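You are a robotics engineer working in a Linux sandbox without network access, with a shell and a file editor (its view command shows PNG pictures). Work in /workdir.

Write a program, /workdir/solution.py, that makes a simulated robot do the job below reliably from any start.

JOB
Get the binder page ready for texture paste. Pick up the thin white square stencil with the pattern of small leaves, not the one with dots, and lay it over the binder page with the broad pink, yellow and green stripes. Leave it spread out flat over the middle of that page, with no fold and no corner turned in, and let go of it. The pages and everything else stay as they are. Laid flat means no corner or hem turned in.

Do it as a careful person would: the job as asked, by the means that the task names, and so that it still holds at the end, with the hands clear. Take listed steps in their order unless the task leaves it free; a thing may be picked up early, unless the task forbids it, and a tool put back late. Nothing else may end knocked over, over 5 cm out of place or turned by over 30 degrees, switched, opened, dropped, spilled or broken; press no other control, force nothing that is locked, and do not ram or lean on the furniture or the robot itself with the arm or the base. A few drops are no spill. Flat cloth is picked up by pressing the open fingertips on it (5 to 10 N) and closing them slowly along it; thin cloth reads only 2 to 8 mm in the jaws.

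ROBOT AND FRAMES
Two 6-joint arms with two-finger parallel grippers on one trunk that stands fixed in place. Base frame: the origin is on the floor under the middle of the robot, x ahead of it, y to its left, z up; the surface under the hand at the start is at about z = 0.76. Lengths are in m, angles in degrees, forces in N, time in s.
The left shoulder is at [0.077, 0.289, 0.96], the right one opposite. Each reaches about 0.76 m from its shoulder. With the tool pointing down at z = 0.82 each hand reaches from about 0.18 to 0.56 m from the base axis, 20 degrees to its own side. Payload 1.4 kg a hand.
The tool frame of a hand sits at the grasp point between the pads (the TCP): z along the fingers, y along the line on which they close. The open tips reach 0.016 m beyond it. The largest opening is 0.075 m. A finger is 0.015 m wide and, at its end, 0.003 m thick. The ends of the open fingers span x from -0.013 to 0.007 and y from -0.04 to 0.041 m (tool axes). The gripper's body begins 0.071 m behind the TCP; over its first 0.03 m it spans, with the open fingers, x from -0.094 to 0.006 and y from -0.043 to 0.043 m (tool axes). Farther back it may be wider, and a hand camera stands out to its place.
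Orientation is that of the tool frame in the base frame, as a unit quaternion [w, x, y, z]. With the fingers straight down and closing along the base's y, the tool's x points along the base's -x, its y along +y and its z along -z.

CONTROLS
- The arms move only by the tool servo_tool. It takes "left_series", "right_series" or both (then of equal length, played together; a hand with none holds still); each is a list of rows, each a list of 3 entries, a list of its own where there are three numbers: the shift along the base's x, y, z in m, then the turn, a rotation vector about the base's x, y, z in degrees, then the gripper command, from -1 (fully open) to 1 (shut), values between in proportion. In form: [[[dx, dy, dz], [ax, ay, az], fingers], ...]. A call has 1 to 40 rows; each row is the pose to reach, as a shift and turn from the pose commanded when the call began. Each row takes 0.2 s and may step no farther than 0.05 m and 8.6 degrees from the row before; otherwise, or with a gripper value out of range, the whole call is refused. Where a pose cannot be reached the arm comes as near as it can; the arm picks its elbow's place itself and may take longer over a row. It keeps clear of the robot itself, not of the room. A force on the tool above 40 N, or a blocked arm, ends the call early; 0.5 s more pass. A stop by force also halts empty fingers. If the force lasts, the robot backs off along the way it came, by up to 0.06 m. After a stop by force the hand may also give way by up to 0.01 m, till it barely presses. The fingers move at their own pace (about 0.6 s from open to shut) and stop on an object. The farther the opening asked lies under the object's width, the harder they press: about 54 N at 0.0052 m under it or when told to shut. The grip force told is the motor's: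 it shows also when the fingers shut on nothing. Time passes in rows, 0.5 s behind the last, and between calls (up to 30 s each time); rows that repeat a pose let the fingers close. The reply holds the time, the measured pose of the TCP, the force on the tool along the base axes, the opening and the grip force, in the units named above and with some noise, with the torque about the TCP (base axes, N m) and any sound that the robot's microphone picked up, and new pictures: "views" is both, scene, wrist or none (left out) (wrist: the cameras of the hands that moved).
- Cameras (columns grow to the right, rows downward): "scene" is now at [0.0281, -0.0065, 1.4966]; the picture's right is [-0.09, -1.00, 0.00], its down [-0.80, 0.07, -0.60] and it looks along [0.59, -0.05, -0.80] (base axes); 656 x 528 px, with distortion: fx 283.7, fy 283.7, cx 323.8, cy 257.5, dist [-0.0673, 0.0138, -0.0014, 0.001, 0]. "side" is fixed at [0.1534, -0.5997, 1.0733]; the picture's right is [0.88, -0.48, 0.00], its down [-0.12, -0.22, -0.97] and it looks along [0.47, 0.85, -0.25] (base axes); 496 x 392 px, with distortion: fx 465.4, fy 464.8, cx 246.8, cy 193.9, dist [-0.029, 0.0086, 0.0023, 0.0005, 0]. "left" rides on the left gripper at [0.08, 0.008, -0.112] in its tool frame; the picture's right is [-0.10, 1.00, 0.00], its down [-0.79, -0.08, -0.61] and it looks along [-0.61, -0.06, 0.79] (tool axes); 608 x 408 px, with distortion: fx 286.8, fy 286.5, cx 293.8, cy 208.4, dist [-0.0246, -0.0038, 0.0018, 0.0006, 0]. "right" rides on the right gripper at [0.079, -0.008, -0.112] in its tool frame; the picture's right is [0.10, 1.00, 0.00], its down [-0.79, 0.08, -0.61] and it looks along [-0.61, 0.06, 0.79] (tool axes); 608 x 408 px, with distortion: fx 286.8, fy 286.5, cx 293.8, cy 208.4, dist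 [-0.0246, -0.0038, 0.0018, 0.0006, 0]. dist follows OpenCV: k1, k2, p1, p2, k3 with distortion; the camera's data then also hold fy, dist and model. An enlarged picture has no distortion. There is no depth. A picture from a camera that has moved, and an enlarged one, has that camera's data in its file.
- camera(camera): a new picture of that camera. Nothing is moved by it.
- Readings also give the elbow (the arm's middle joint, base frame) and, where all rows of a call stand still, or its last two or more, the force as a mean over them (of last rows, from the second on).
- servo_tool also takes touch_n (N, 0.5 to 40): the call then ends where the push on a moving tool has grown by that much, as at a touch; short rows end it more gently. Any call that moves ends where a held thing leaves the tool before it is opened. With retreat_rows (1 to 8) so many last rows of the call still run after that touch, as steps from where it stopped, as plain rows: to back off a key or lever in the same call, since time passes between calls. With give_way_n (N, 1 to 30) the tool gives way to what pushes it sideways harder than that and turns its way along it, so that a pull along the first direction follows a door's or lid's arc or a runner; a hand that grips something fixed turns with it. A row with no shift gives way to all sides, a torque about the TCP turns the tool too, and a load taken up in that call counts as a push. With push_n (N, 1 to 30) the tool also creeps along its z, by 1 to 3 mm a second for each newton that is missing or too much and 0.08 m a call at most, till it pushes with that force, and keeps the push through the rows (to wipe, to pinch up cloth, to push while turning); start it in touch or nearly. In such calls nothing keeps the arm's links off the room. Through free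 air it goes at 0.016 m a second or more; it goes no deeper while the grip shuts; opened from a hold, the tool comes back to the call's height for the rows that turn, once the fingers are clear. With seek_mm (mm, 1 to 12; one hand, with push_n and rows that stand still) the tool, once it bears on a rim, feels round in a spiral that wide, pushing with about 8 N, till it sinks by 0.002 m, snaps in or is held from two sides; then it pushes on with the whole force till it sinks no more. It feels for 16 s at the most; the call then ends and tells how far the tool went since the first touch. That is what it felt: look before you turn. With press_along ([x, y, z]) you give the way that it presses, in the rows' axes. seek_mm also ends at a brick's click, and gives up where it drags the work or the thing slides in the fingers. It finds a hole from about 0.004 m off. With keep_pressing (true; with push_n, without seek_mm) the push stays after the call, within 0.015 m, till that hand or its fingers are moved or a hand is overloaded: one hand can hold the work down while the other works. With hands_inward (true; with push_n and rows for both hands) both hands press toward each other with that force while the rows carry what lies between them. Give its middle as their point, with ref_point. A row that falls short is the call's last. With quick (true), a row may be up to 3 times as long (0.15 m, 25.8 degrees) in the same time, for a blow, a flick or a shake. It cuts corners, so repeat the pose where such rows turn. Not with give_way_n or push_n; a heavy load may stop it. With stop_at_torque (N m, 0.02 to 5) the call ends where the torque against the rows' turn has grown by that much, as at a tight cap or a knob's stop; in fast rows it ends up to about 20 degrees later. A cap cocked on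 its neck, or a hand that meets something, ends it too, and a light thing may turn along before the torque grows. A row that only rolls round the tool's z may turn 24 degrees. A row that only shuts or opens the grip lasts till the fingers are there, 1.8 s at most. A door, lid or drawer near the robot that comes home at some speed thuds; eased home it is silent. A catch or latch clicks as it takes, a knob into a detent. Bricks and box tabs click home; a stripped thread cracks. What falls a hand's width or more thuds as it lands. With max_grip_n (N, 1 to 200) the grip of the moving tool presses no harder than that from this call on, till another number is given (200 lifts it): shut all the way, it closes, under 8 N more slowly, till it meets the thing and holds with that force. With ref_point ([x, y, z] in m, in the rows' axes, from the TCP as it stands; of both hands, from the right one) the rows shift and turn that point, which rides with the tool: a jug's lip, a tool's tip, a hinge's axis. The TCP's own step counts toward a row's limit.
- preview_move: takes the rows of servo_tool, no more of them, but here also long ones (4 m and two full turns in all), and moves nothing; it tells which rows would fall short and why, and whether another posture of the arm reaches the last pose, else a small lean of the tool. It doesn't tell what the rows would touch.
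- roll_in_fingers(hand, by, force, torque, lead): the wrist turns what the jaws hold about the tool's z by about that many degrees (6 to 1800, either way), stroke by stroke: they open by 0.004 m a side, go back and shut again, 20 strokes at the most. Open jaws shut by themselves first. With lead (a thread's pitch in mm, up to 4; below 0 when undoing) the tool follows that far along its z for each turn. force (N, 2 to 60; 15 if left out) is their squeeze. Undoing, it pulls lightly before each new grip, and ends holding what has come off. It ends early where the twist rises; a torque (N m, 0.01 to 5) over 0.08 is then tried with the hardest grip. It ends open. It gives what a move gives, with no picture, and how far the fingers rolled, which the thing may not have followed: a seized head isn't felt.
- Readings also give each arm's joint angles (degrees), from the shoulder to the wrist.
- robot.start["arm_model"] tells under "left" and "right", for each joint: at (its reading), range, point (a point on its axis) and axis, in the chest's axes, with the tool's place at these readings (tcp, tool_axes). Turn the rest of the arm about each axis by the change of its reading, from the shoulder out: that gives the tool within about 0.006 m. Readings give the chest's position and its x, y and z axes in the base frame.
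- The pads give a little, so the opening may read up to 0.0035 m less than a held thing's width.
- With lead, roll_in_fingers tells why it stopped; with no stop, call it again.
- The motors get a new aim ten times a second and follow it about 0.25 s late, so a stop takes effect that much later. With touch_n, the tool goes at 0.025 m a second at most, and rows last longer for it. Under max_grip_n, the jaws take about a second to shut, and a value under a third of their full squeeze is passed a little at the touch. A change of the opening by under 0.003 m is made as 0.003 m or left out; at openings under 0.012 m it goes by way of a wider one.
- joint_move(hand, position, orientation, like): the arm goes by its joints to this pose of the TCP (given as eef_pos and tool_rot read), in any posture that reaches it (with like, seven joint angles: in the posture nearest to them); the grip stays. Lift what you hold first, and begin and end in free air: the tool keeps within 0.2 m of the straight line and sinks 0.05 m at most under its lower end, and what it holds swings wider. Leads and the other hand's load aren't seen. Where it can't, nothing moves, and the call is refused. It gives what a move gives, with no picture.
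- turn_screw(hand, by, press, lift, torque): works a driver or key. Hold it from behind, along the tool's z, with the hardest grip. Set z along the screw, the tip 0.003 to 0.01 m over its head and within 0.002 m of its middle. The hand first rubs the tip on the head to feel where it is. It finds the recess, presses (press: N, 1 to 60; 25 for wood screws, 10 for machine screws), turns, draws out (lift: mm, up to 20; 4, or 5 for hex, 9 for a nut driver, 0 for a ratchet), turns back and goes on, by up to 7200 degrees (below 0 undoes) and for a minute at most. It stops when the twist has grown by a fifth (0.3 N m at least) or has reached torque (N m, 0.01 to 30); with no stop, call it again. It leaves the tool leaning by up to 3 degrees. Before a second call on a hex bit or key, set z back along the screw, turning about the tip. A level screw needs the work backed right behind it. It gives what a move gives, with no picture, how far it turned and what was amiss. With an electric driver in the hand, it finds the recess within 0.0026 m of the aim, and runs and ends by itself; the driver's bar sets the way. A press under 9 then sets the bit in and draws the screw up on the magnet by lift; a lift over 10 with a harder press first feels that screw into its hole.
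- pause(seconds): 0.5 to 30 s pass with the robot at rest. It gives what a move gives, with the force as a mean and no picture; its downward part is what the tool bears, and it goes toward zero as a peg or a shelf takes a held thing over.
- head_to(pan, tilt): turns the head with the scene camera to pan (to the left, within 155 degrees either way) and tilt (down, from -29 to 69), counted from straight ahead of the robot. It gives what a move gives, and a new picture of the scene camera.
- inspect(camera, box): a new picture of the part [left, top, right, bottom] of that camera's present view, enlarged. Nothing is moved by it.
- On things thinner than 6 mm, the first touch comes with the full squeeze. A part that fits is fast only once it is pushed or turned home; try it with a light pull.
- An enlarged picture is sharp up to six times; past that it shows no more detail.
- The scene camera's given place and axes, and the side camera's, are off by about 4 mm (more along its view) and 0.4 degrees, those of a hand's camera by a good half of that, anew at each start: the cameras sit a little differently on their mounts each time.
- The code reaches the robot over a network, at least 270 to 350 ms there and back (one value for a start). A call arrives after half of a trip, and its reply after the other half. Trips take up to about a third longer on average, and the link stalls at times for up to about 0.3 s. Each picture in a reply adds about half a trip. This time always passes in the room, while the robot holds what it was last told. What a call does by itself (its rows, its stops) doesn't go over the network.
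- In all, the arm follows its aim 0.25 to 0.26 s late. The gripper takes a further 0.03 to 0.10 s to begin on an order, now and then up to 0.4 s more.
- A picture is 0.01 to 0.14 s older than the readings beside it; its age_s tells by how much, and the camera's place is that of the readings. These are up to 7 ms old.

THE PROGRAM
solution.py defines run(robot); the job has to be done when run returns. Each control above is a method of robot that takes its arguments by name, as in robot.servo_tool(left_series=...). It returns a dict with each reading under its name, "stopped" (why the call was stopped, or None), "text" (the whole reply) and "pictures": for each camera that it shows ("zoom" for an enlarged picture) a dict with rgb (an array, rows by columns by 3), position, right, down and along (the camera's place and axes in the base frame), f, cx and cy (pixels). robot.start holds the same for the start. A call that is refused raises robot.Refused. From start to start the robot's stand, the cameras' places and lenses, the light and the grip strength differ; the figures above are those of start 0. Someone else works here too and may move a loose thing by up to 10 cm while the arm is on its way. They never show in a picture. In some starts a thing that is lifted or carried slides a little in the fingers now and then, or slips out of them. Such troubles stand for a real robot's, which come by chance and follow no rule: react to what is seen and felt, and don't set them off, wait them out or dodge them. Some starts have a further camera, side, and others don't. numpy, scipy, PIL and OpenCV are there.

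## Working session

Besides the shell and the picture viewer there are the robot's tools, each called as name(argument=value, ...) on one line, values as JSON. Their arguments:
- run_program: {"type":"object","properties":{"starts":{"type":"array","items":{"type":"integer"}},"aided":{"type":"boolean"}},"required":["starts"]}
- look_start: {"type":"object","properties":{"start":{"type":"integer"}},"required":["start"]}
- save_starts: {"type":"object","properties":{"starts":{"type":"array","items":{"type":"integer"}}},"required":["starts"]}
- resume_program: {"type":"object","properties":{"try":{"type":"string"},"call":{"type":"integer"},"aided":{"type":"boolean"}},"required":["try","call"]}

Start 0 reads:
clock: 0.0
left_eef_pos: [0.3118, 0.115, 0.9708]
left_tool_rot: [-0.001, 0.003, 1.0, -0.003]
left_ft_force: [-0.4, -0.5, 0.0]
left_moment: [0.03, -0.01, -0.03]
left_gripper_width: 0.075
left_grip_force: 0.0
left_joint angles: [31.9, 16.8, 0.0, 87.3, 75.7, 89.6, 31.6]
left_elbow: [0.142, 0.2491, 1.2129]
right_eef_pos: [0.3124, -0.1197, 0.9708]
right_tool_rot: [0.005, -0.001, 1.0, 0.0]
right_ft_force: [-0.8, -0.9, -0.1]
right_moment: [0.01, 0.02, -0.02]
right_gripper_width: 0.075
right_grip_force: 0.0
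right_joint angles: [31.5, 16.1, 0.0, 88.2, 75.3, 90.3, 31.4]
right_elbow: [0.1391, -0.251, 1.214]
chest position: [-0.0001, -0.0001, 0.96]
chest axes: [[1.0, -0.0002, 0.0], [0.0002, 1.0, 0.0], [0.0, 0.0, 1.0]]
head pan, tilt: [-5.0, 53.5]
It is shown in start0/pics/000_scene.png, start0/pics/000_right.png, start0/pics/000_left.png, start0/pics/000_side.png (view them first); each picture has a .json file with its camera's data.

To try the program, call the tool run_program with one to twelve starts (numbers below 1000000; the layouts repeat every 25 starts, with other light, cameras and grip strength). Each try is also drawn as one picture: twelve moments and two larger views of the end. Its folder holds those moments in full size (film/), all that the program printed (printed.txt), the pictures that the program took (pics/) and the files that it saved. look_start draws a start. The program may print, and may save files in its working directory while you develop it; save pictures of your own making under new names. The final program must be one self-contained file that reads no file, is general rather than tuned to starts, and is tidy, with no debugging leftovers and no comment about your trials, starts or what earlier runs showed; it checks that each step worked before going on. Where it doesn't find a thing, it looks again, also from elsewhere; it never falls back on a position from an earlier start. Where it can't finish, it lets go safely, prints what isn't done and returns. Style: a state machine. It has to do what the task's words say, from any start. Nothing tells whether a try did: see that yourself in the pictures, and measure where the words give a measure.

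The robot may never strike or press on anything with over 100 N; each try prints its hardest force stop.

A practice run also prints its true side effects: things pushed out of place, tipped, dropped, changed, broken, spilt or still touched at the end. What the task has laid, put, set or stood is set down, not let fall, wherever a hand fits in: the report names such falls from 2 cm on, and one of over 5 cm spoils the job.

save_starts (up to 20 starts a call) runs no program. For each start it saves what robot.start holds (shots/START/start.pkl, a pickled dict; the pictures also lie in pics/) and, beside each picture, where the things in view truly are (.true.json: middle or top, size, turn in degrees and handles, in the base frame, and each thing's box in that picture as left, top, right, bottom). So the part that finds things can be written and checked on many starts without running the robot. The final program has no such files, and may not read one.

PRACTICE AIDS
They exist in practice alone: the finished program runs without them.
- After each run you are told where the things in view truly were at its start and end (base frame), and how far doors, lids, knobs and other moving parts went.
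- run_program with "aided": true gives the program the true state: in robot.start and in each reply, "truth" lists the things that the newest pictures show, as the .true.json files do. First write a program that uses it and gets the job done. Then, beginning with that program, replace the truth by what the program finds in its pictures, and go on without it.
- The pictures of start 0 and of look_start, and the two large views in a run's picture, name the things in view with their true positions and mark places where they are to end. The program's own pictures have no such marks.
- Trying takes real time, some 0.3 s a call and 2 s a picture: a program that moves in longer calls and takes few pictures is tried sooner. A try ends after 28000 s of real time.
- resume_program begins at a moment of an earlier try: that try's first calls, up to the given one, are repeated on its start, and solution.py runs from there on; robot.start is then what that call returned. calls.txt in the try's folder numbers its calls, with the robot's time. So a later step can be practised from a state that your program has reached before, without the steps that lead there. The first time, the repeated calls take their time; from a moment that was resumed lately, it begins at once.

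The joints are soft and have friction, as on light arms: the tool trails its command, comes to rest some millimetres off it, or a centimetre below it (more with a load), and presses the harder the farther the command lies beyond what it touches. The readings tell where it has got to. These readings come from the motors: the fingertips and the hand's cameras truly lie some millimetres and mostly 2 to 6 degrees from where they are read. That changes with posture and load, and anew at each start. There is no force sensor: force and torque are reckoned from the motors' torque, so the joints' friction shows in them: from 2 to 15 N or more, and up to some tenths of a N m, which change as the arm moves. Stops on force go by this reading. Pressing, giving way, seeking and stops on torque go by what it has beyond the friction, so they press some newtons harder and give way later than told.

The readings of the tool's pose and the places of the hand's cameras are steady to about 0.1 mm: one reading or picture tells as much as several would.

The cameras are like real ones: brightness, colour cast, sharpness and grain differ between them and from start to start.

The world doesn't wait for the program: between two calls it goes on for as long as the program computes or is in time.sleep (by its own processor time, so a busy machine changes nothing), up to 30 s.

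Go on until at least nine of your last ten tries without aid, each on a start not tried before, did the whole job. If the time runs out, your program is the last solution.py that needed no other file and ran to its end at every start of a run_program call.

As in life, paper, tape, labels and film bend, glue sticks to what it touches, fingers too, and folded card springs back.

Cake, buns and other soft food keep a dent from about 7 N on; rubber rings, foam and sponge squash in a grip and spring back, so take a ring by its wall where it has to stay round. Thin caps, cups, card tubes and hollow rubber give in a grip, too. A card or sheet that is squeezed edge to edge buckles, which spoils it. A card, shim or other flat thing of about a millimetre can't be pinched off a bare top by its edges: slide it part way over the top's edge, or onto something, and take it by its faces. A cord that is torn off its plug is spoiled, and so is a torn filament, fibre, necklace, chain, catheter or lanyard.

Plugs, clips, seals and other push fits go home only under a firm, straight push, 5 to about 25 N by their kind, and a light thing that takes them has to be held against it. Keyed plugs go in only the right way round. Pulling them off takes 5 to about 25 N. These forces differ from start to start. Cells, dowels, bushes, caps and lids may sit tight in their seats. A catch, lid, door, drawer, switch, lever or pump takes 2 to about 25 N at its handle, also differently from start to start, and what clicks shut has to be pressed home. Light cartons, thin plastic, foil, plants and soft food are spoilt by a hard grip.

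```bash
cd /workdir; ls -laR . | head -50; for f in start0/pics/*.json; do echo $f; cat $f; echo; done; nproc; free -g; python3 -c "import cv2, scipy, numpy; print(cv2.__version__, scipy.__version__, numpy.__version__)"; pip list 2>/dev/null
```

```text
.:
total 16
drwxr-xr-x  4 agent agent 4096 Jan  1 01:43 .
drwxr-xr-x 22 root  root  4096 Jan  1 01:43 ..
drwxr-xr-x  2 agent agent 4096 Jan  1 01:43 pics
drwxr-xr-x  3 agent agent 4096 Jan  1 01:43 start0

./pics:
total 8
drwxr-xr-x 2 agent agent 4096 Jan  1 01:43 .
drwxr-xr-x 4 agent agent 4096 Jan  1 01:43 ..

./start0:
total 12
drwxr-xr-x 3 agent agent 4096 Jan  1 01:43 .
drwxr-xr-x 4 agent agent 4096 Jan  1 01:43 ..
drwxr-xr-x 2 agent agent 4096 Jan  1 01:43 pics

./start0/pics:
total 1416
drwxr-xr-x 2 agent agent   4096 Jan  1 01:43 .
drwxr-xr-x 3 agent agent   4096 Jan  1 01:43 ..
-rw-r--r-- 1 agent agent    277 Jan  1  1970 000_left.json
-rw-r--r-- 1 agent agent 313870 Jan  1  1970 000_left.png
-rw-r--r-- 1 agent agent    279 Jan  1  1970 000_right.json
-rw-r--r-- 1 agent agent 360689 Jan  1  1970 000_right.png
-rw-r--r-- 1 agent agent    278 Jan  1  1970 000_scene.json
-rw-r--r-- 1 agent agent 483239 Jan  1  1970 000_scene.png
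-rw-r--r-- 1 agent agent    274 Jan  1  1970 000_side.json
-rw-r--r-- 1 agent agent 259765 Jan  1  1970 000_side.png
start0/pics/000_left.json
{"position": [0.2326, 0.1232, 1.0829], "right": [0.102, 0.9948, -0.0055], "down": [0.7873, -0.0773, 0.6116], "along": [0.608, -0.0667, -0.7911], "f": 286.8, "cx": 293.8, "cy": 208.4, "fy": 286.5, "dist": [-0.0246, -0.0038, 0.0018, 0.0006, 0], "model": "radial", "age_s": 0.014}
start0/pics/000_right.json
{"position": [0.2325, -0.1271, 1.0824], "right": [-0.0996, 0.9951, -0.0002], "down": [0.7806, 0.0782, 0.6202], "along": [0.6171, 0.0617, -0.7844], "f": 286.8, "cx": 293.8, "cy": 208.4, "fy": 286.5, "dist": [-0.0246, -0.0038, 0.0018, 0.0006, 0], "model": "radial", "age_s": 0.034}
start0/pics/000_scene.json
{"position": [0.0281, -0.0065, 1.4966], "right": [-0.0876, -0.9962, 0.0], "down": [-0.8005, 0.0704, -0.5952], "along": [0.5929, -0.0521, -0.8036], "f": 283.7, "cx": 323.8, "cy": 257.5, "fy": 283.7, "dist": [-0.0673, 0.0138, -0.0014, 0.001, 0], "model": "radial", "age_s": 0.032}
start0/pics/000_side.json
{"position": [0.1534, -0.5997, 1.0733], "right": [0.876, -0.4824, 0.0], "down": [-0.1192, -0.2164, -0.969], "along": [0.4674, 0.8488, -0.2471], "f": 465.4, "cx": 246.8, "cy": 193.9, "fy": 464.8, "dist": [-0.029, 0.0086, 0.0023, 0.0005, 0], "model": "radial", "age_s": 0.042}
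2
               total        used        free      shared  buff/cache   available
Mem:               3           0           3           0           0           3
Swap:              0           0           0
4.12.0 1.16.1 2.3.5
```

View /workdir/start0/pics/000_scene.png

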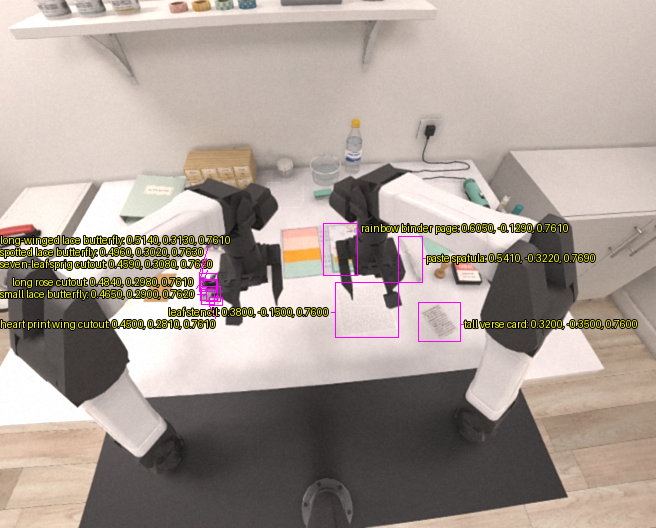

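View /workdir/start0/pics/000_right.png

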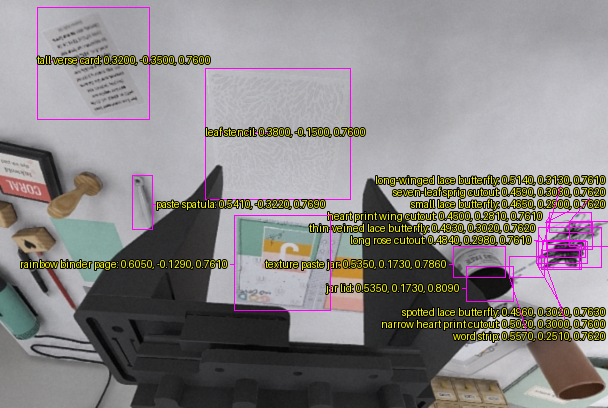

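View /workdir/start0/pics/000_left.png

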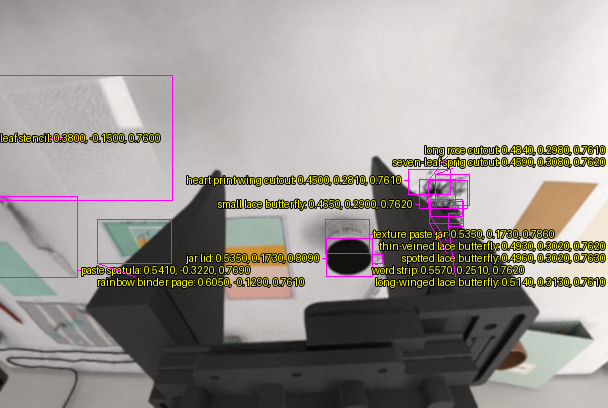

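View /workdir/start0/pics/000_side.png

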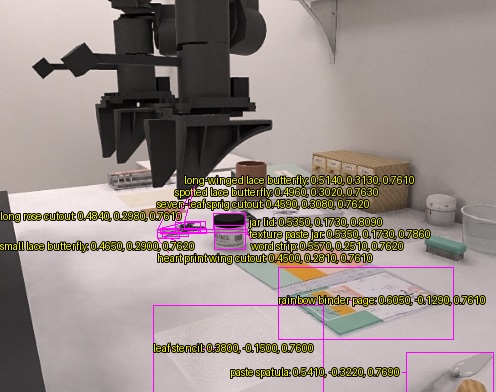

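save_starts(starts=[0,1,2,3,4,5,6,7,8,9,10,11,12,13,14,15,16,17,18,19])

```text
shots/0: start.pkl, pics/000_scene.true.json, pics/000_right.true.json, pics/000_left.true.json, pics/000_side.true.json
shots/1: start.pkl, pics/000_scene.true.json, pics/000_right.true.json, pics/000_left.true.json, pics/000_side.true.json
shots/2: start.pkl, pics/000_scene.true.json, pics/000_right.true.json, pics/000_left.true.json, pics/000_side.true.json
shots/3: start.pkl, pics/000_scene.true.json, pics/000_right.true.json, pics/000_left.true.json, pics/000_side.true.json
shots/4: start.pkl, pics/000_scene.true.json, pics/000_right.true.json, pics/000_left.true.json, pics/000_side.true.json
shots/5: start.pkl, pics/000_scene.true.json, pics/000_right.true.json, pics/000_left.true.json, pics/000_side.true.json
shots/6: start.pkl, pics/000_scene.true.json, pics/000_right.true.json, pics/000_left.true.json, pics/000_side.true.json
shots/7: start.pkl, pics/000_scene.true.json, pics/000_right.true.json, pics/000_left.true.json, pics/000_side.true.json
shots/8: start.pkl, pics/000_scene.true.json, pics/000_right.true.json, pics/000_left.true.json, pics/000_side.true.json
shots/9: start.pkl, pics/000_scene.true.json, pics/000_right.true.json, pics/000_left.true.json, pics/000_side.true.json
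shots/10: start.pkl, pics/000_scene.true.json, pics/000_right.true.json, pics/000_left.true.json, pics/000_side.true.json
shots/11: start.pkl, pics/000_scene.true.json, pics/000_right.true.json, pics/000_left.true.json, pics/000_side.true.json
shots/12: start.pkl, pics/000_scene.true.json, pics/000_right.true.json, pics/000_left.true.json, pics/000_side.true.json
shots/13: start.pkl, pics/000_scene.true.json, pics/000_right.true.json, pics/000_left.true.json, pics/000_side.true.json
shots/14: start.pkl, pics/000_scene.true.json, pics/000_right.true.json, pics/000_left.true.json, pics/000_side.true.json
shots/15: start.pkl, pics/000_scene.true.json, pics/000_right.true.json, pics/000_left.true.json, pics/000_side.true.json
shots/16: start.pkl, pics/000_scene.true.json, pics/000_right.true.json, pics/000_left.true.json, pics/000_side.true.json
shots/17: start.pkl, pics/000_scene.true.json, pics/000_right.true.json, pics/000_left.true.json, pics/000_side.true.json
shots/18: start.pkl, pics/000_scene.true.json, pics/000_right.true.json, pics/000_left.true.json, pics/000_side.true.json
shots/19: start.pkl, pics/000_scene.true.json, pics/000_right.true.json, pics/000_left.true.json, pics/000_side.true.json
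```

```bash
cd /workdir; ls -R shots/0; cat shots/0/pics/000_scene.true.json; python3 -c "
import pickle
d=pickle.load(open('shots/0/start.pkl','rb'))
for k,v in d.items():
    if k=='pictures':
        for c,p in v.items(): print(c,{a:(b if a!='rgb' else b.shape) for a,b in p.items()})
    else: print(k,v)
"
```

```text
shots/0:
pics
start.pkl

shots/0/pics:
000_left.json
000_left.png
000_left.true.json
000_right.json
000_right.png
000_right.true.json
000_scene.json
000_scene.png
000_scene.true.json
000_side.json
000_side.png
000_side.true.json
{"time_s": 0.0, "things": [{"name": "leaf stencil", "centre": [0.38, -0.15, 0.76], "corners": [[0.46, -0.223, 0.76], [0.453, -0.07, 0.76], [0.3, -0.077, 0.76], [0.307, -0.23, 0.76]], "top_z": 0.76, "own_corners": [[0.3, -0.077, 0.76], [0.307, -0.23, 0.76], [0.46, -0.223, 0.76], [0.453, -0.07, 0.76]], "lies_open": 1.0, "box": [335, 282, 398, 337]}, {"name": "spot of the striped binder page", "top": [0.602, 0.016, 0.76], "size": [0.148, 0.21], "yaw": -90.0}, {"name": "jar lid", "centre": [0.535, 0.173, 0.809], "size": [0.063, 0.062, 0.013], "yaw": -78.0, "tilt": 0, "foot_top_z": [0.803, 0.816]}, {"name": "texture paste jar", "centre": [0.535, 0.173, 0.786], "size": [0.06, 0.06, 0.052], "yaw": -78.0, "tilt": 0, "foot_top_z": [0.76, 0.812]}, {"name": "heart print wing cutout", "centre": [0.45, 0.281, 0.761], "corners": [[0.477, 0.307, 0.76], [0.44, 0.307, 0.761], [0.426, 0.27, 0.761], [0.463, 0.247, 0.765]], "top_z": 0.765, "own_corners": [[0.435, 0.302, 0.76], [0.426, 0.27, 0.761], [0.463, 0.247, 0.765], [0.477, 0.307, 0.76]], "lies_open": 1.0, "box": [209, 297, 222, 305]}, {"name": "tall verse card", "centre": [0.32, -0.35, 0.76], "corners": [[0.377, -0.368, 0.76], [0.352, -0.3, 0.76], [0.263, -0.332, 0.76], [0.288, -0.4, 0.76]],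 "top_z": 0.76, "own_corners": [[0.263, -0.332, 0.76], [0.288, -0.4, 0.76], [0.377, -0.368, 0.76], [0.352, -0.3, 0.76]], "lies_open": 1.0, "box": [418, 302, 460, 341]}, {"name": "small lace butterfly", "centre": [0.465, 0.29, 0.762], "corners": [[0.486, 0.261, 0.763], [0.491, 0.314, 0.761], [0.441, 0.31, 0.761], [0.441, 0.27, 0.762]], "top_z": 0.763, "own_corners": [[0.441, 0.31, 0.761], [0.441, 0.27, 0.762], [0.486, 0.261, 0.763], [0.491, 0.314, 0.761]], "lies_open": 1.0, "box": [206, 286, 220, 301]}, {"name": "seven-leaf sprig cutout", "centre": [0.459, 0.308, 0.762], "corners": [[0.486, 0.313, 0.762], [0.432, 0.326, 0.763], [0.437, 0.304, 0.763], [0.477, 0.291, 0.762]], "top_z": 0.763, "own_corners": [[0.432, 0.326, 0.763], [0.441, 0.299, 0.762], [0.477, 0.291, 0.762], [0.486, 0.313, 0.762]], "lies_open": 1.0, "box": [201, 289, 214, 304]}, {"name": "long rose cutout", "centre": [0.484, 0.298, 0.761], "corners": [[0.535, 0.285, 0.761], [0.452, 0.331, 0.761], [0.443, 0.317, 0.761], [0.53, 0.276, 0.761]], "top_z": 0.761, "own_corners": [[0.443, 0.326, 0.761], [0.471, 0.281, 0.761], [0.53, 0.276, 0.761], [0.466, 0.331, 0.761]], "lies_open": 1.0, "box": [200, 279, 217, 300]}, {"name": "thin-veined lace butterfly", "centre": [0.493, 0.302, 0.762], "corners": [[0.513, 0.273, 0.762], [0.504, 0.335, 0.762], [0.473, 0.322, 0.763], [0.473, 0.286, 0.763]], "top_z": 0.763, "own_corners": [[0.473, 0.322, 0.763], [0.473, 0.286, 0.763], [0.513, 0.273, 0.762], [0.504, 0.335, 0.762]], "lies_open": 1.0}, {"name": "spotted lace butterfly", "centre": [0.496, 0.302, 0.763], "corners": [[0.515, 0.264, 0.763], [0.515, 0.34, 0.763], [0.474, 0.322, 0.763], [0.474, 0.282, 0.763]], "top_z": 0.764, "own_corners": [[0.474, 0.322, 0.763], [0.474, 0.282, 0.763], [0.515, 0.264, 0.763], [0.515, 0.34,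 0.763]], "lies_open": 1.0, "box": [199, 280, 216, 291]}, {"name": "narrow heart print cutout", "centre": [0.502, 0.3, 0.76], "corners": [[0.54, 0.304, 0.76], [0.54, 0.312, 0.76], [0.478, 0.321, 0.76], [0.491, 0.273, 0.76]], "top_z": 0.76, "own_corners": [[0.478, 0.321, 0.76], [0.491, 0.273, 0.76], [0.504, 0.273, 0.76], [0.54, 0.312, 0.76]], "lies_open": 1.0}, {"name": "word strip", "centre": [0.557, 0.251, 0.762], "corners": [[0.605, 0.228, 0.76], [0.514, 0.281, 0.761], [0.51, 0.274, 0.761], [0.601, 0.221, 0.76]], "top_z": 0.762, "own_corners": [[0.51, 0.274, 0.761], [0.601, 0.221, 0.76], [0.605, 0.228, 0.76], [0.514, 0.281, 0.761]], "lies_open": 1.0}, {"name": "paste spatula", "centre": [0.541, -0.322, 0.769], "size": [0.189, 0.024, 0.019], "yaw": 6.0, "tilt": 0, "foot_top_z": [0.759, 0.778], "box": [398, 236, 422, 282]}, {"name": "long-winged lace butterfly", "centre": [0.514, 0.313, 0.761], "corners": [[0.538, 0.29, 0.761], [0.529, 0.343, 0.762], [0.491, 0.33, 0.761], [0.496, 0.29, 0.762]], "top_z": 0.762, "own_corners": [[0.491, 0.33, 0.761], [0.496, 0.29, 0.762], [0.538, 0.29, 0.761], [0.529, 0.343, 0.762]], "lies_open": 1.0, "box": [199, 273, 217, 286]}, {"name": "rainbow binder page", "centre": [0.605, -0.129, 0.761], "corners": [[0.71, -0.202, 0.761], [0.71, -0.057, 0.761], [0.5, -0.056, 0.761], [0.5, -0.202, 0.761]], "top_z": 0.761, "own_corners": [[0.5, -0.056, 0.761], [0.5, -0.202, 0.761], [0.71, -0.202, 0.761], [0.71, -0.057, 0.761]], "lies_open": 1.0, "box": [323, 223, 357, 275]}]}stopped None
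text clock: 0.0
left_eef_pos: [0.3118, 0.115, 0.9708]
left_tool_rot: [-0.001, 0.003, 1.0, -0.003]
left_ft_force: [-0.4, -0.5, 0.0]
left_moment: [0.03, -0.01, -0.03]
left_gripper_width: 0.075
left_grip_force: 0.0
left_joint angles: [31.9, 16.8, 0.0, 87.3, 75.7, 89.6, 31.6]
left_elbow: [0.142, 0.2491, 1.2129]
right_eef_pos: [0.3124, -0.1197, 0.9708]
right_tool_rot: [0.005, -0.001, 1.0, 0.0]
right_ft_force: [-0.8, -0.9, -0.1]
right_moment: [0.01, 0.02, -0.02]
right_gripper_width: 0.075
right_grip_force: 0.0
right_joint angles: [31.5, 16.1, 0.0, 88.2, 75.3, 90.3, 31.4]
right_elbow: [0.1391, -0.251, 1.214]
chest position: [-0.0001, -0.0001, 0.96]
chest axes: [[1.0, -0.0002, 0.0], [0.0002, 1.0, 0.0], [0.0, 0.0, 1.0]]
head pan, tilt: [-5.0, 53.5]
clock 0.0
left_eef_pos [0.3118, 0.115, 0.9708]
left_tool_rot [-0.001, 0.003, 1.0, -0.003]
left_ft_force [-0.4, -0.5, 0.0]
left_moment [0.03, -0.01, -0.03]
left_gripper_width 0.075
left_grip_force 0.0
left_joint angles [31.9, 16.8, 0.0, 87.3, 75.7, 89.6, 31.6]
left_elbow [0.142, 0.2491, 1.2129]
right_eef_pos [0.3124, -0.1197, 0.9708]
right_tool_rot [0.005, -0.001, 1.0, 0.0]
right_ft_force [-0.8, -0.9, -0.1]
right_moment [0.01, 0.02, -0.02]
right_gripper_width 0.075
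right_grip_force 0.0
right_joint angles [31.5, 16.1, 0.0, 88.2, 75.3, 90.3, 31.4]
right_elbow [0.1391, -0.251, 1.214]
chest position [-0.0001, -0.0001, 0.96]
chest axes [[1.0, -0.0002, 0.0], [0.0002, 1.0, 0.0], [0.0, 0.0, 1.0]]
head pan, tilt [-5.0, 53.5]
scene {'position': array([ 0.0281, -0.0065,  1.4966]), 'right': array([-0.0876, -0.9962,  0.    ]), 'down': array([-0.8005,  0.0704, -0.5952]), 'along': array([ 0.5929, -0.0521, -0.8036]), 'f': 283.7, 'cx': 323.8, 'cy': 257.5, 'fy': 283.7, 'dist': array([-0.0673,  0.0138, -0.0014,  0.001 ,  0.    ]), 'model': 'radial', 'age_s': 0.032, 'rgb': (528, 656, 3)}
right {'position': array([ 0.2325, -0.1271,  1.0824]), 'right': array([-9.960e-02,  9.951e-01, -2.000e-04]), 'down': array([0.7806, 0.0782, 0.6202]), 'along': array([ 0.6171,  0.0617, -0.7844]), 'f': 286.8, 'cx': 293.8, 'cy': 208.4, 'fy': 286.5, 'dist': array([-0.0246, -0.0038,  0.0018,  0.0006,  0.    ]), 'model': 'radial', 'age_s': 0.034, 'rgb': (408, 608, 3)}
left {'position': array([0.2326, 0.1232, 1.0829]), 'right': array([ 0.102 ,  0.9948, -0.0055]), 'down': array([ 0.7873, -0.0773,  0.6116]), 'along': array([ 0.608 , -0.0667, -0.7911]), 'f': 286.8, 'cx': 293.8, 'cy': 208.4, 'fy': 286.5, 'dist': array([-0.0246, -0.0038,  0.0018,  0.0006,  0.    ]), 'model': 'radial', 'age_s': 0.014, 'rgb': (408, 608, 3)}
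side {'position': array([ 0.1534, -0.5997,  1.0733]), 'right': array([ 0.876 , -0.4824,  0.    ]), 'down': array([-0.1192, -0.2164, -0.969 ]), 'along': array([ 0.4674,  0.8488, -0.2471]), 'f': 465.4, 'cx': 246.8, 'cy': 193.9, 'fy': 464.8, 'dist': array([-0.029 ,  0.0086,  0.0023,  0.0005,  0.    ]), 'model': 'radial', 'age_s': 0.042, 'rgb': (392, 496, 3)}
arm_model {'left': {'at': [31.88, 16.8, 0.0, 87.34, 75.74, 89.63, 31.62], 'range': [[-148.0, 173.0], [-88.0, 118.0], [0.0, 0.0], [2.0, 175.0], [-88.0, 88.0], [2.0, 178.0], [-118.0, 118.0]], 'point': [[0.06, 0.3, -0.0409], [0.077, 0.2894, 0.0], [0.077, 0.2894, 0.0], [0.1418, 0.2491, 0.2527], [0.356, 0.1159, 0.251], [0.3896, 0.095, 0.1771], [0.356, 0.1156, 0.1417]], 'axis': [[0.0, 0.0, -1.0], [0.5281, 0.8492, 0.0], [0.0, 0.0, 0.0], [0.5281, 0.8492, 0.0], [0.5281, 0.8492, 0.0], [0.8492, -0.5281, 0.0019], [0.0018, 0.0066, 1.0]], 'slides': [False, False, False, False, False, False, False], 'tcp': [0.3118, 0.1149, 0.0108], 'tool_axes': [[-1.0, 0.0045, 0.0018], [0.0045, 1.0, -0.0066], [-0.0018, -0.0066, -1.0]]}, 'right': {'at': [31.48, 16.05, 0.0, 88.23, 75.26, 90.31, 31.36], 'range': [[-148.0, 173.0], [-88.0, 118.0], [0.0, 0.0], [2.0, 175.0], [-88.0, 88.0], [2.0, 178.0], [-118.0, 118.0]], 'point': [[0.06, -0.3, -0.0409], [0.077, -0.2895, 0.0], [0.077, -0.2895, 0.0], [0.1393, -0.2514, 0.2537], [0.3544, -0.1197, 0.2514], [0.3886, -0.0988, 0.1778], [0.3553, -0.1194, 0.1421]], 'axis': [[0.0, 0.0, 1.0], [-0.5222, 0.8528, 0.0], [0.0, 0.0, 0.0], [-0.5222, 0.8528, 0.0], [-0.5222, 0.8528, 0.0], [-0.8528, -0.5222, -0.0081], [0.0097, -0.0003, -1.0]], 'slides': [False, False, False, False, False, False, False], 'tcp': [0.3126, -0.1195, 0.0107], 'tool_axes': [[-1.0, -0.0021, -0.0097], [-0.0021, 1.0, -0.0003], [0.0097, -0.0003, -1.0]]}}
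```

save_starts(starts=[20,21,22,23,24,25,26,27])

```text
shots/20: start.pkl, pics/000_scene.true.json, pics/000_right.true.json, pics/000_left.true.json, pics/000_side.true.json
shots/21: start.pkl, pics/000_scene.true.json, pics/000_right.true.json, pics/000_left.true.json, pics/000_side.true.json
shots/22: start.pkl, pics/000_scene.true.json, pics/000_right.true.json, pics/000_left.true.json, pics/000_side.true.json
shots/23: start.pkl, pics/000_scene.true.json, pics/000_right.true.json, pics/000_left.true.json, pics/000_side.true.json
shots/24: start.pkl, pics/000_scene.true.json, pics/000_right.true.json, pics/000_left.true.json, pics/000_side.true.json
shots/25: start.pkl, pics/000_scene.true.json, pics/000_right.true.json, pics/000_left.true.json, pics/000_side.true.json
shots/26: start.pkl, pics/000_scene.true.json, pics/000_right.true.json, pics/000_left.true.json, pics/000_side.true.json
shots/27: start.pkl, pics/000_scene.true.json, pics/000_right.true.json, pics/000_left.true.json, pics/000_side.true.json
```

```bash
cd /workdir; cat > summ.py <<'E'
import json,glob,pickle,numpy as np
for s in range(28):
    try: d=pickle.load(open(f'shots/{s}/start.pkl','rb'))
    except: continue
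    th={}
    for f in glob.glob(f'shots/{s}/pics/*.true.json'):
        for t in json.load(open(f))['things']: th[t['name']]=t
    print('==',s,list(d['pictures']),d['head pan, tilt'],d['left_eef_pos'],d['right_eef_pos'],d['chest position'])
    for n,t in th.items():
        if 'stencil' in n or 'page' in n or 'jar'==n[-3:] or 'spatula' in n or 'card' in n:
            if 'own_corners' in t:
                c=np.array(t['own_corners']); e=c[1]-c[0]
                print('   ',n,t['centre'],'yaw %.0f'%np.degrees(np.arctan2(e[1],e[0])),'size %.3f %.3f'%(np.linalg.norm(e),np.linalg.norm(c[2]-c[1])))
            else: print('   ',n,t.get('centre',t.get('top')),t['size'],t['yaw'])
E
python3 summ.py
```

```text
== 0 ['scene', 'right', 'left', 'side'] [-5.0, 53.5] [0.3118, 0.115, 0.9708] [0.3124, -0.1197, 0.9708] [-0.0001, -0.0001, 0.96]
    leaf stencil [0.38, -0.15, 0.76] yaw -87 size 0.153 0.153
    spot of the striped binder page [0.602, 0.016, 0.76] [0.148, 0.21] -90.0
    texture paste jar [0.535, 0.173, 0.786] [0.06, 0.06, 0.052] -78.0
    tall verse card [0.32, -0.35, 0.76] yaw -70 size 0.072 0.095
    paste spatula [0.541, -0.322, 0.769] [0.189, 0.024, 0.019] 6.0
    rainbow binder page [0.605, -0.129, 0.761] yaw -90 size 0.146 0.210
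== 1 ['scene', 'right', 'left', 'side'] [-25.3, 62.0] [0.319, 0.1033, 0.9703] [0.3404, -0.1984, 0.9701] [-0.0, 0.0001, 0.9599]
    leaf stencil [0.38, -0.25, 0.76] yaw -87 size 0.153 0.153
    spot of the striped binder page [0.602, -0.084, 0.76] [0.148, 0.21] -90.0
    texture paste jar [0.535, 0.073, 0.786] [0.06, 0.06, 0.052] -78.0
    tall verse card [0.32, -0.45, 0.76] yaw -70 size 0.072 0.095
    rainbow binder page [0.605, -0.229, 0.761] yaw -90 size 0.146 0.210
== 2 ['scene', 'right', 'left', 'side'] [-23.9, 60.9] [0.32, 0.0965, 0.971] [0.2976, -0.153, 0.9701] [0.0001, 0.0001, 0.9601]
    leaf stencil [0.38, -0.2, 0.76] yaw -87 size 0.153 0.153
    spot of the striped binder page [0.602, -0.034, 0.76] [0.148, 0.21] -90.0
    texture paste jar [0.535, 0.123, 0.786] [0.06, 0.06, 0.052] -78.0
    tall verse card [0.32, -0.4, 0.76] yaw -70 size 0.072 0.095
    rainbow binder page [0.605, -0.179, 0.761] yaw -90 size 0.146 0.210
== 3 ['scene', 'right', 'left', 'side'] [-13.6, 61.8] [0.3006, 0.1446, 0.9703] [0.3026, -0.1384, 0.9705] [-0.0, -0.0001, 0.9599]
    leaf stencil [0.38, -0.15, 0.76] yaw -87 size 0.153 0.153
    spot of the striped binder page [0.602, 0.016, 0.76] [0.148, 0.21] -90.0
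    tall verse card [0.32, -0.35, 0.76] yaw -70 size 0.072 0.095
    texture paste jar [0.535, 0.173, 0.786] [0.06, 0.06, 0.052] -78.0
    paste spatula [0.541, -0.322, 0.769] [0.189, 0.024, 0.019] 6.0
== 4 ['scene', 'right', 'left', 'side'] [-26.6, 58.7] [0.3206, 0.0889, 0.9713] [0.3247, -0.2229, 0.9706] [0.0, -0.0001, 0.9602]
    leaf stencil [0.38, -0.25, 0.76] yaw -87 size 0.153 0.153
    spot of the striped binder page [0.602, -0.084, 0.76] [0.148, 0.21] -90.0
    texture paste jar [0.535, 0.073, 0.786] [0.06, 0.06, 0.052] -78.0
    tall verse card [0.32, -0.45, 0.76] yaw -70 size 0.072 0.095
    paste spatula [0.541, -0.422, 0.769] [0.189, 0.024, 0.019] 6.0
== 5 ['scene', 'right', 'left', 'side'] [6.7, 63.6] [0.2515, 0.1087, 1.0175] [0.3061, -0.1295, 0.9707] [-0.0, 0.0001, 0.96]
    leaf stencil [0.38, -0.2, 0.76] yaw -87 size 0.153 0.153
    spot of the striped binder page [0.602, -0.034, 0.76] [0.148, 0.21] -90.0
    tall verse card [0.32, -0.4, 0.76] yaw -70 size 0.072 0.095
    texture paste jar [0.535, 0.123, 0.786] [0.06, 0.06, 0.052] -78.0
    rainbow binder page [0.605, -0.179, 0.761] yaw -90 size 0.146 0.210
    striped binder page [0.602, -0.034, 0.761] yaw -88 size 0.148 0.209
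    paste spatula [0.541, -0.372, 0.769] [0.189, 0.024, 0.019] 6.0
== 6 ['scene', 'right', 'left', 'side'] [-21.2, 49.6] [0.312, 0.1153, 0.9711] [0.3125, -0.1202, 0.9703] [0.0001, -0.0001, 0.9601]
    leaf stencil [0.38, -0.15, 0.76] yaw -87 size 0.153 0.153
    spot of the striped binder page [0.602, 0.016, 0.76] [0.148, 0.21] -90.0
    texture paste jar [0.535, 0.173, 0.786] [0.06, 0.06, 0.052] -78.0
    tall verse card [0.32, -0.35, 0.76] yaw -70 size 0.072 0.095
    paste spatula [0.541, -0.322, 0.769] [0.189, 0.024, 0.019] 6.0
    rainbow binder page [0.605, -0.129, 0.761] yaw -90 size 0.146 0.210
== 7 ['scene', 'right', 'left', 'side'] [-18.0, 56.3] [0.2663, 0.0675, 0.9705] [0.32, -0.2316, 0.9707] [0.0001, -0.0, 0.9602]
    leaf stencil [0.38, -0.25, 0.76] yaw -87 size 0.153 0.153
    spot of the striped binder page [0.602, -0.084, 0.76] [0.148, 0.21] -90.0
    tall verse card [0.32, -0.45, 0.76] yaw -70 size 0.072 0.095
    texture paste jar [0.535, 0.073, 0.786] [0.06, 0.06, 0.052] -78.0
    paste spatula [0.541, -0.422, 0.769] [0.189, 0.024, 0.019] 6.0
    rainbow binder page [0.605, -0.229, 0.761] yaw -90 size 0.146 0.210
== 8 ['scene', 'right', 'left', 'side'] [-18.8, 47.1] [0.2654, 0.0686, 1.0157] [0.3427, -0.1997, 0.9712] [-0.0001, 0.0, 0.96]
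    leaf stencil [0.38, -0.2, 0.76] yaw -87 size 0.153 0.153
    spot of the striped binder page [0.602, -0.034, 0.76] [0.148, 0.21] -90.0
    tall verse card [0.32, -0.4, 0.76] yaw -70 size 0.072 0.095
    paste spatula [0.542, -0.372, 0.769] [0.189, 0.024, 0.019] 6.0
    rainbow binder page [0.605, -0.179, 0.761] yaw -90 size 0.146 0.210
    texture paste jar [0.535, 0.123, 0.786] [0.06, 0.06, 0.052] -78.0
    striped binder page [0.602, -0.034, 0.761] yaw -88 size 0.148 0.209
== 9 ['scene', 'right', 'left', 'side'] [-5.6, 61.3] [0.2631, 0.0761, 1.0209] [0.3269, -0.2206, 0.9704] [-0.0001, -0.0, 0.9602]
    leaf stencil [0.38, -0.25, 0.76] yaw -87 size 0.153 0.153
    spot of the striped binder page [0.602, -0.084, 0.76] [0.148, 0.21] -90.0
    tall verse card [0.32, -0.45, 0.76] yaw -70 size 0.072 0.095
    paste spatula [0.541, -0.422, 0.769] [0.189, 0.024, 0.019] 6.0
    rainbow binder page [0.605, -0.229, 0.761] yaw -90 size 0.146 0.210
    texture paste jar [0.535, 0.073, 0.786] [0.06, 0.06, 0.052] -78.0
    striped binder page [0.602, -0.084, 0.761] yaw -88 size 0.148 0.209
== 10 ['scene', 'right', 'left', 'side'] [-18.3, 51.9] [0.2571, 0.0879, 0.9951] [0.298, -0.1528, 0.9705] [0.0002, 0.0001, 0.9599]
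    leaf stencil [0.38, -0.2, 0.76] yaw -87 size 0.153 0.153
    spot of the striped binder page [0.602, -0.034, 0.76] [0.148, 0.21] -90.0
    tall verse card [0.32, -0.4, 0.76] yaw -70 size 0.072 0.095
    texture paste jar [0.535, 0.123, 0.786] [0.06, 0.06, 0.052] -78.0
    rainbow binder page [0.605, -0.179, 0.761] yaw -90 size 0.146 0.210
    paste spatula [0.542, -0.372, 0.769] [0.189, 0.024, 0.019] 6.0
== 11 ['scene', 'right', 'left', 'side'] [-7.5, 52.9] [0.2647, 0.0733, 0.9706] [0.2996, -0.1472, 0.9972] [-0.0, 0.0, 0.96]
    leaf stencil [0.38, -0.25, 0.76] yaw -87 size 0.153 0.153
    spot of the striped binder page [0.602, -0.084, 0.76] [0.148, 0.21] -90.0
    texture paste jar [0.535, 0.073, 0.786] [0.06, 0.06, 0.052] -78.0
    tall verse card [0.32, -0.45, 0.76] yaw -70 size 0.072 0.095
    striped binder page [0.602, -0.084, 0.761] yaw -88 size 0.148 0.209
== 12 ['scene', 'right', 'left', 'side'] [6.1, 54.7] [0.3087, 0.1298, 0.9707] [0.2867, -0.1722, 1.0272] [0.0001, 0.0001, 0.96]
    leaf stencil [0.38, -0.2, 0.76] yaw -87 size 0.153 0.153
    spot of the striped binder page [0.602, -0.034, 0.76] [0.148, 0.21] -90.0
    texture paste jar [0.535, 0.123, 0.786] [0.06, 0.06, 0.052] -78.0
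    tall verse card [0.32, -0.4, 0.76] yaw -70 size 0.072 0.095
    striped binder page [0.602, -0.034, 0.761] yaw -88 size 0.148 0.209
== 13 ['scene', 'right', 'left', 'side'] [0.5, 62.4] [0.2686, 0.0499, 0.971] [0.3405, -0.199, 0.9709] [-0.0002, 0.0, 0.96]
    leaf stencil [0.38, -0.25, 0.76] yaw -87 size 0.153 0.153
    spot of the striped binder page [0.602, -0.084, 0.76] [0.148, 0.21] -90.0
    tall verse card [0.32, -0.45, 0.76] yaw -70 size 0.072 0.095
    texture paste jar [0.535, 0.073, 0.786] [0.06, 0.06, 0.052] -78.0
    rainbow binder page [0.605, -0.229, 0.761] yaw -90 size 0.146 0.210
    paste spatula [0.541, -0.422, 0.769] [0.189, 0.024, 0.019] 6.0
    striped binder page [0.602, -0.084, 0.761] yaw -88 size 0.148 0.209
== 14 ['scene', 'right', 'left', 'side'] [-9.5, 52.4] [0.264, 0.0723, 0.9704] [0.344, -0.195, 0.9707] [-0.0, 0.0001, 0.9599]
    leaf stencil [0.38, -0.2, 0.76] yaw -87 size 0.153 0.153
    spot of the striped binder page [0.602, -0.034, 0.76] [0.148, 0.21] -90.0
    tall verse card [0.32, -0.4, 0.76] yaw -70 size 0.072 0.095
    paste spatula [0.542, -0.372, 0.769] [0.189, 0.024, 0.019] 6.0
    rainbow binder page [0.605, -0.179, 0.761] yaw -90 size 0.146 0.210
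    texture paste jar [0.535, 0.123, 0.786] [0.06, 0.06, 0.052] -78.0
    striped binder page [0.602, -0.034, 0.761] yaw -88 size 0.148 0.209
== 15 ['scene', 'right', 'left', 'side'] [-14.6, 55.4] [0.2642, 0.0655, 0.9714] [0.346, -0.1924, 0.9705] [-0.0, -0.0001, 0.9599]
    leaf stencil [0.38, -0.25, 0.76] yaw -87 size 0.153 0.153
    spot of the striped binder page [0.602, -0.084, 0.76] [0.148, 0.21] -90.0
    texture paste jar [0.535, 0.073, 0.786] [0.06, 0.06, 0.052] -78.0
    tall verse card [0.32, -0.45, 0.76] yaw -70 size 0.072 0.095
    rainbow binder page [0.605, -0.229, 0.761] yaw -90 size 0.146 0.210
    striped binder page [0.602, -0.084, 0.761] yaw -88 size 0.148 0.209
    paste spatula [0.541, -0.422, 0.769] [0.189, 0.024, 0.019] 6.0
== 16 ['scene', 'right', 'left', 'side'] [2.3, 64.7] [0.2527, 0.1029, 1.0172] [0.3094, -0.1219, 0.9964] [0.0001, -0.0, 0.9601]
    leaf stencil [0.38, -0.2, 0.76] yaw -87 size 0.153 0.153
    spot of the striped binder page [0.602, -0.034, 0.76] [0.148, 0.21] -90.0
    tall verse card [0.32, -0.4, 0.76] yaw -70 size 0.072 0.095
    texture paste jar [0.535, 0.123, 0.786] [0.06, 0.06, 0.052] -78.0
    rainbow binder page [0.605, -0.179, 0.761] yaw -90 size 0.146 0.210
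    striped binder page [0.602, -0.034, 0.761] yaw -88 size 0.148 0.209
    paste spatula [0.542, -0.372, 0.769] [0.189, 0.024, 0.019] 6.0
== 17 ['scene', 'right', 'left', 'side'] [7.8, 58.5] [0.3126, 0.1182, 0.9709] [0.3047, -0.1313, 1.0051] [0.0001, 0.0001, 0.9598]
    leaf stencil [0.38, -0.2, 0.76] yaw -87 size 0.153 0.153
    spot of the striped binder page [0.602, -0.034, 0.76] [0.148, 0.21] -90.0
    texture paste jar [0.535, 0.123, 0.786] [0.06, 0.06, 0.052] -78.0
    tall verse card [0.32, -0.4, 0.76] yaw -70 size 0.072 0.095
    striped binder page [0.602, -0.034, 0.761] yaw -88 size 0.148 0.209
== 18 ['scene', 'right', 'left', 'side'] [-15.1, 64.7] [0.2992, 0.1446, 0.9709] [0.3393, -0.2023, 0.9707] [0.0002, 0.0001, 0.9599]
    leaf stencil [0.38, -0.2, 0.76] yaw -87 size 0.153 0.153
    spot of the striped binder page [0.602, -0.034, 0.76] [0.148, 0.21] -90.0
    tall verse card [0.32, -0.4, 0.76] yaw -70 size 0.072 0.095
    texture paste jar [0.535, 0.123, 0.786] [0.06, 0.06, 0.052] -78.0
    paste spatula [0.542, -0.372, 0.769] [0.189, 0.024, 0.019] 6.0
== 19 ['scene', 'right', 'left', 'side'] [4.9, 62.7] [0.2614, 0.0746, 1.0068] [0.3464, -0.1917, 0.9708] [0.0, 0.0001, 0.9601]
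    leaf stencil [0.38, -0.2, 0.76] yaw -87 size 0.153 0.153
    spot of the striped binder page [0.602, -0.034, 0.76] [0.148, 0.21] -90.0
    tall verse card [0.32, -0.4, 0.76] yaw -70 size 0.072 0.095
    paste spatula [0.542, -0.372, 0.769] [0.189, 0.024, 0.019] 6.0
    rainbow binder page [0.605, -0.179, 0.761] yaw -90 size 0.146 0.210
    texture paste jar [0.535, 0.123, 0.786] [0.06, 0.06, 0.052] -78.0
    striped binder page [0.602, -0.034, 0.761] yaw -88 size 0.148 0.209
== 20 ['scene', 'right', 'left', 'side'] [-18.0, 55.6] [0.3101, 0.121, 0.9707] [0.3051, -0.1362, 0.9706] [-0.0, 0.0001, 0.9599]
    leaf stencil [0.38, -0.2, 0.76] yaw -87 size 0.153 0.153
    spot of the striped binder page [0.602, -0.034, 0.76] [0.148, 0.21] -90.0
    texture paste jar [0.535, 0.123, 0.786] [0.06, 0.06, 0.052] -78.0
    tall verse card [0.32, -0.4, 0.76] yaw -70 size 0.072 0.095
    rainbow binder page [0.605, -0.179, 0.761] yaw -90 size 0.146 0.210
== 21 ['scene', 'right', 'left', 'side'] [-6.4, 57.3] [0.3191, 0.0942, 0.9717] [0.2991, -0.142, 0.9705] [0.0, -0.0, 0.96]
    leaf stencil [0.38, -0.2, 0.76] yaw -87 size 0.153 0.153
    spot of the striped binder page [0.602, -0.034, 0.76] [0.148, 0.21] -90.0
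    texture paste jar [0.535, 0.123, 0.786] [0.06, 0.06, 0.052] -78.0
    tall verse card [0.32, -0.4, 0.76] yaw -70 size 0.072 0.095
    rainbow binder page [0.605, -0.179, 0.761] yaw -90 size 0.146 0.210
== 22 ['scene', 'right', 'left', 'side'] [-21.1, 65.1] [0.3207, 0.0882, 0.971] [0.2999, -0.142, 0.97] [-0.0001, -0.0002, 0.9599]
    leaf stencil [0.38, -0.2, 0.76] yaw -87 size 0.153 0.153
    spot of the striped binder page [0.602, -0.034, 0.76] [0.148, 0.21] -90.0
    texture paste jar [0.535, 0.123, 0.786] [0.06, 0.06, 0.052] -78.0
    tall verse card [0.32, -0.4, 0.76] yaw -70 size 0.072 0.095
    striped binder page [0.602, -0.034, 0.761] yaw -88 size 0.148 0.209
== 23 ['scene', 'right', 'left', 'side'] [9.9, 62.7] [0.3198, 0.0989, 0.9711] [0.2819, -0.177, 1.0205] [-0.0, -0.0002, 0.96]
    leaf stencil [0.38, -0.2, 0.76] yaw -87 size 0.153 0.153
    spot of the striped binder page [0.602, -0.034, 0.76] [0.148, 0.21] -90.0
    texture paste jar [0.535, 0.123, 0.786] [0.06, 0.06, 0.052] -78.0
    tall verse card [0.32, -0.4, 0.76] yaw -70 size 0.072 0.095
    striped binder page [0.602, -0.034, 0.761] yaw -88 size 0.148 0.209
== 24 ['scene', 'right', 'left', 'side'] [-19.5, 57.0] [0.315, 0.1129, 0.9707] [0.2951, -0.1575, 0.9705] [0.0, 0.0002, 0.96]
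    leaf stencil [0.38, -0.2, 0.76] yaw -87 size 0.153 0.153
    spot of the striped binder page [0.602, -0.034, 0.76] [0.148, 0.21] -90.0
    texture paste jar [0.535, 0.123, 0.786] [0.06, 0.06, 0.052] -78.0
    tall verse card [0.32, -0.4, 0.76] yaw -70 size 0.072 0.095
    paste spatula [0.542, -0.372, 0.769] [0.189, 0.024, 0.019] 6.0
== 25 ['scene', 'right', 'left', 'side'] [14.0, 55.9] [0.3002, 0.1434, 1.0141] [0.3159, -0.1102, 0.9708] [0.0001, -0.0001, 0.9599]
    leaf stencil [0.38, -0.15, 0.76] yaw -87 size 0.153 0.153
    spot of the striped binder page [0.602, 0.016, 0.76] [0.148, 0.21] -90.0
    tall verse card [0.32, -0.35, 0.76] yaw -70 size 0.072 0.095
    texture paste jar [0.535, 0.173, 0.786] [0.06, 0.06, 0.052] -78.0
    rainbow binder page [0.605, -0.129, 0.761] yaw -90 size 0.146 0.210
    paste spatula [0.541, -0.322, 0.769] [0.189, 0.024, 0.019] 6.0
== 26 ['scene', 'right', 'left', 'side'] [-10.2, 51.5] [0.268, 0.0573, 0.9709] [0.2969, -0.1526, 0.97] [-0.0001, -0.0, 0.96]
    leaf stencil [0.38, -0.25, 0.76] yaw -87 size 0.153 0.153
    spot of the striped binder page [0.602, -0.084, 0.76] [0.148, 0.21] -90.0
    texture paste jar [0.535, 0.073, 0.786] [0.06, 0.06, 0.052] -78.0
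    tall verse card [0.32, -0.45, 0.76] yaw -70 size 0.072 0.095
    striped binder page [0.602, -0.084, 0.761] yaw -88 size 0.148 0.209
    rainbow binder page [0.605, -0.229, 0.761] yaw -90 size 0.146 0.210
== 27 ['scene', 'right', 'left', 'side'] [-19.7, 63.6] [0.3203, 0.0954, 0.9709] [0.2968, -0.1541, 0.9703] [-0.0001, -0.0, 0.9599]
    leaf stencil [0.38, -0.2, 0.76] yaw -87 size 0.153 0.153
    spot of the striped binder page [0.602, -0.034, 0.76] [0.148, 0.21] -90.0
    texture paste jar [0.535, 0.123, 0.786] [0.06, 0.06, 0.052] -78.0
    tall verse card [0.32, -0.4, 0.76] yaw -70 size 0.072 0.095
    rainbow binder page [0.605, -0.179, 0.761] yaw -90 size 0.146 0.210
```

```bash
cd /workdir; mkdir -p v; python3 -c "
import cv2,numpy as np
for name,ss in (('a',[0,1,5,8]),):
    ims=[cv2.imread(f'shots/{s}/pics/000_scene.png') for s in ss]
    cv2.imwrite(f'v/{name}.png',np.vstack([np.hstack(ims[:2]),np.hstack(ims[2:])]))
    ims=[cv2.imread(f'shots/{s}/pics/000_right.png') for s in ss]
    cv2.imwrite(f'v/{name}r.png',np.vstack([np.hstack(ims[:2]),np.hstack(ims[2:])]))
"; python3 - <<'E'
import json,glob
names=set()
for f in glob.glob('/workdir/shots/*/pics/*.true.json'):
    for t in json.load(open(f))['things']: names.add(t['name'])
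print(names)
E
```

```text
{'spot of the striped binder page', 'texture paste jar', 'long rose cutout', 'word strip', 'heart print wing cutout', 'tall verse card', 'striped binder page', 'wide rose spray cutout', 'paste spatula', 'spotted lace butterfly', 'leaf stencil', 'thin-veined lace butterfly', 'long-winged lace butterfly', 'ink blending tool', 'jar lid', 'seven-leaf sprig cutout', 'narrow heart print cutout', 'small lace butterfly', 'rainbow binder page'}
```

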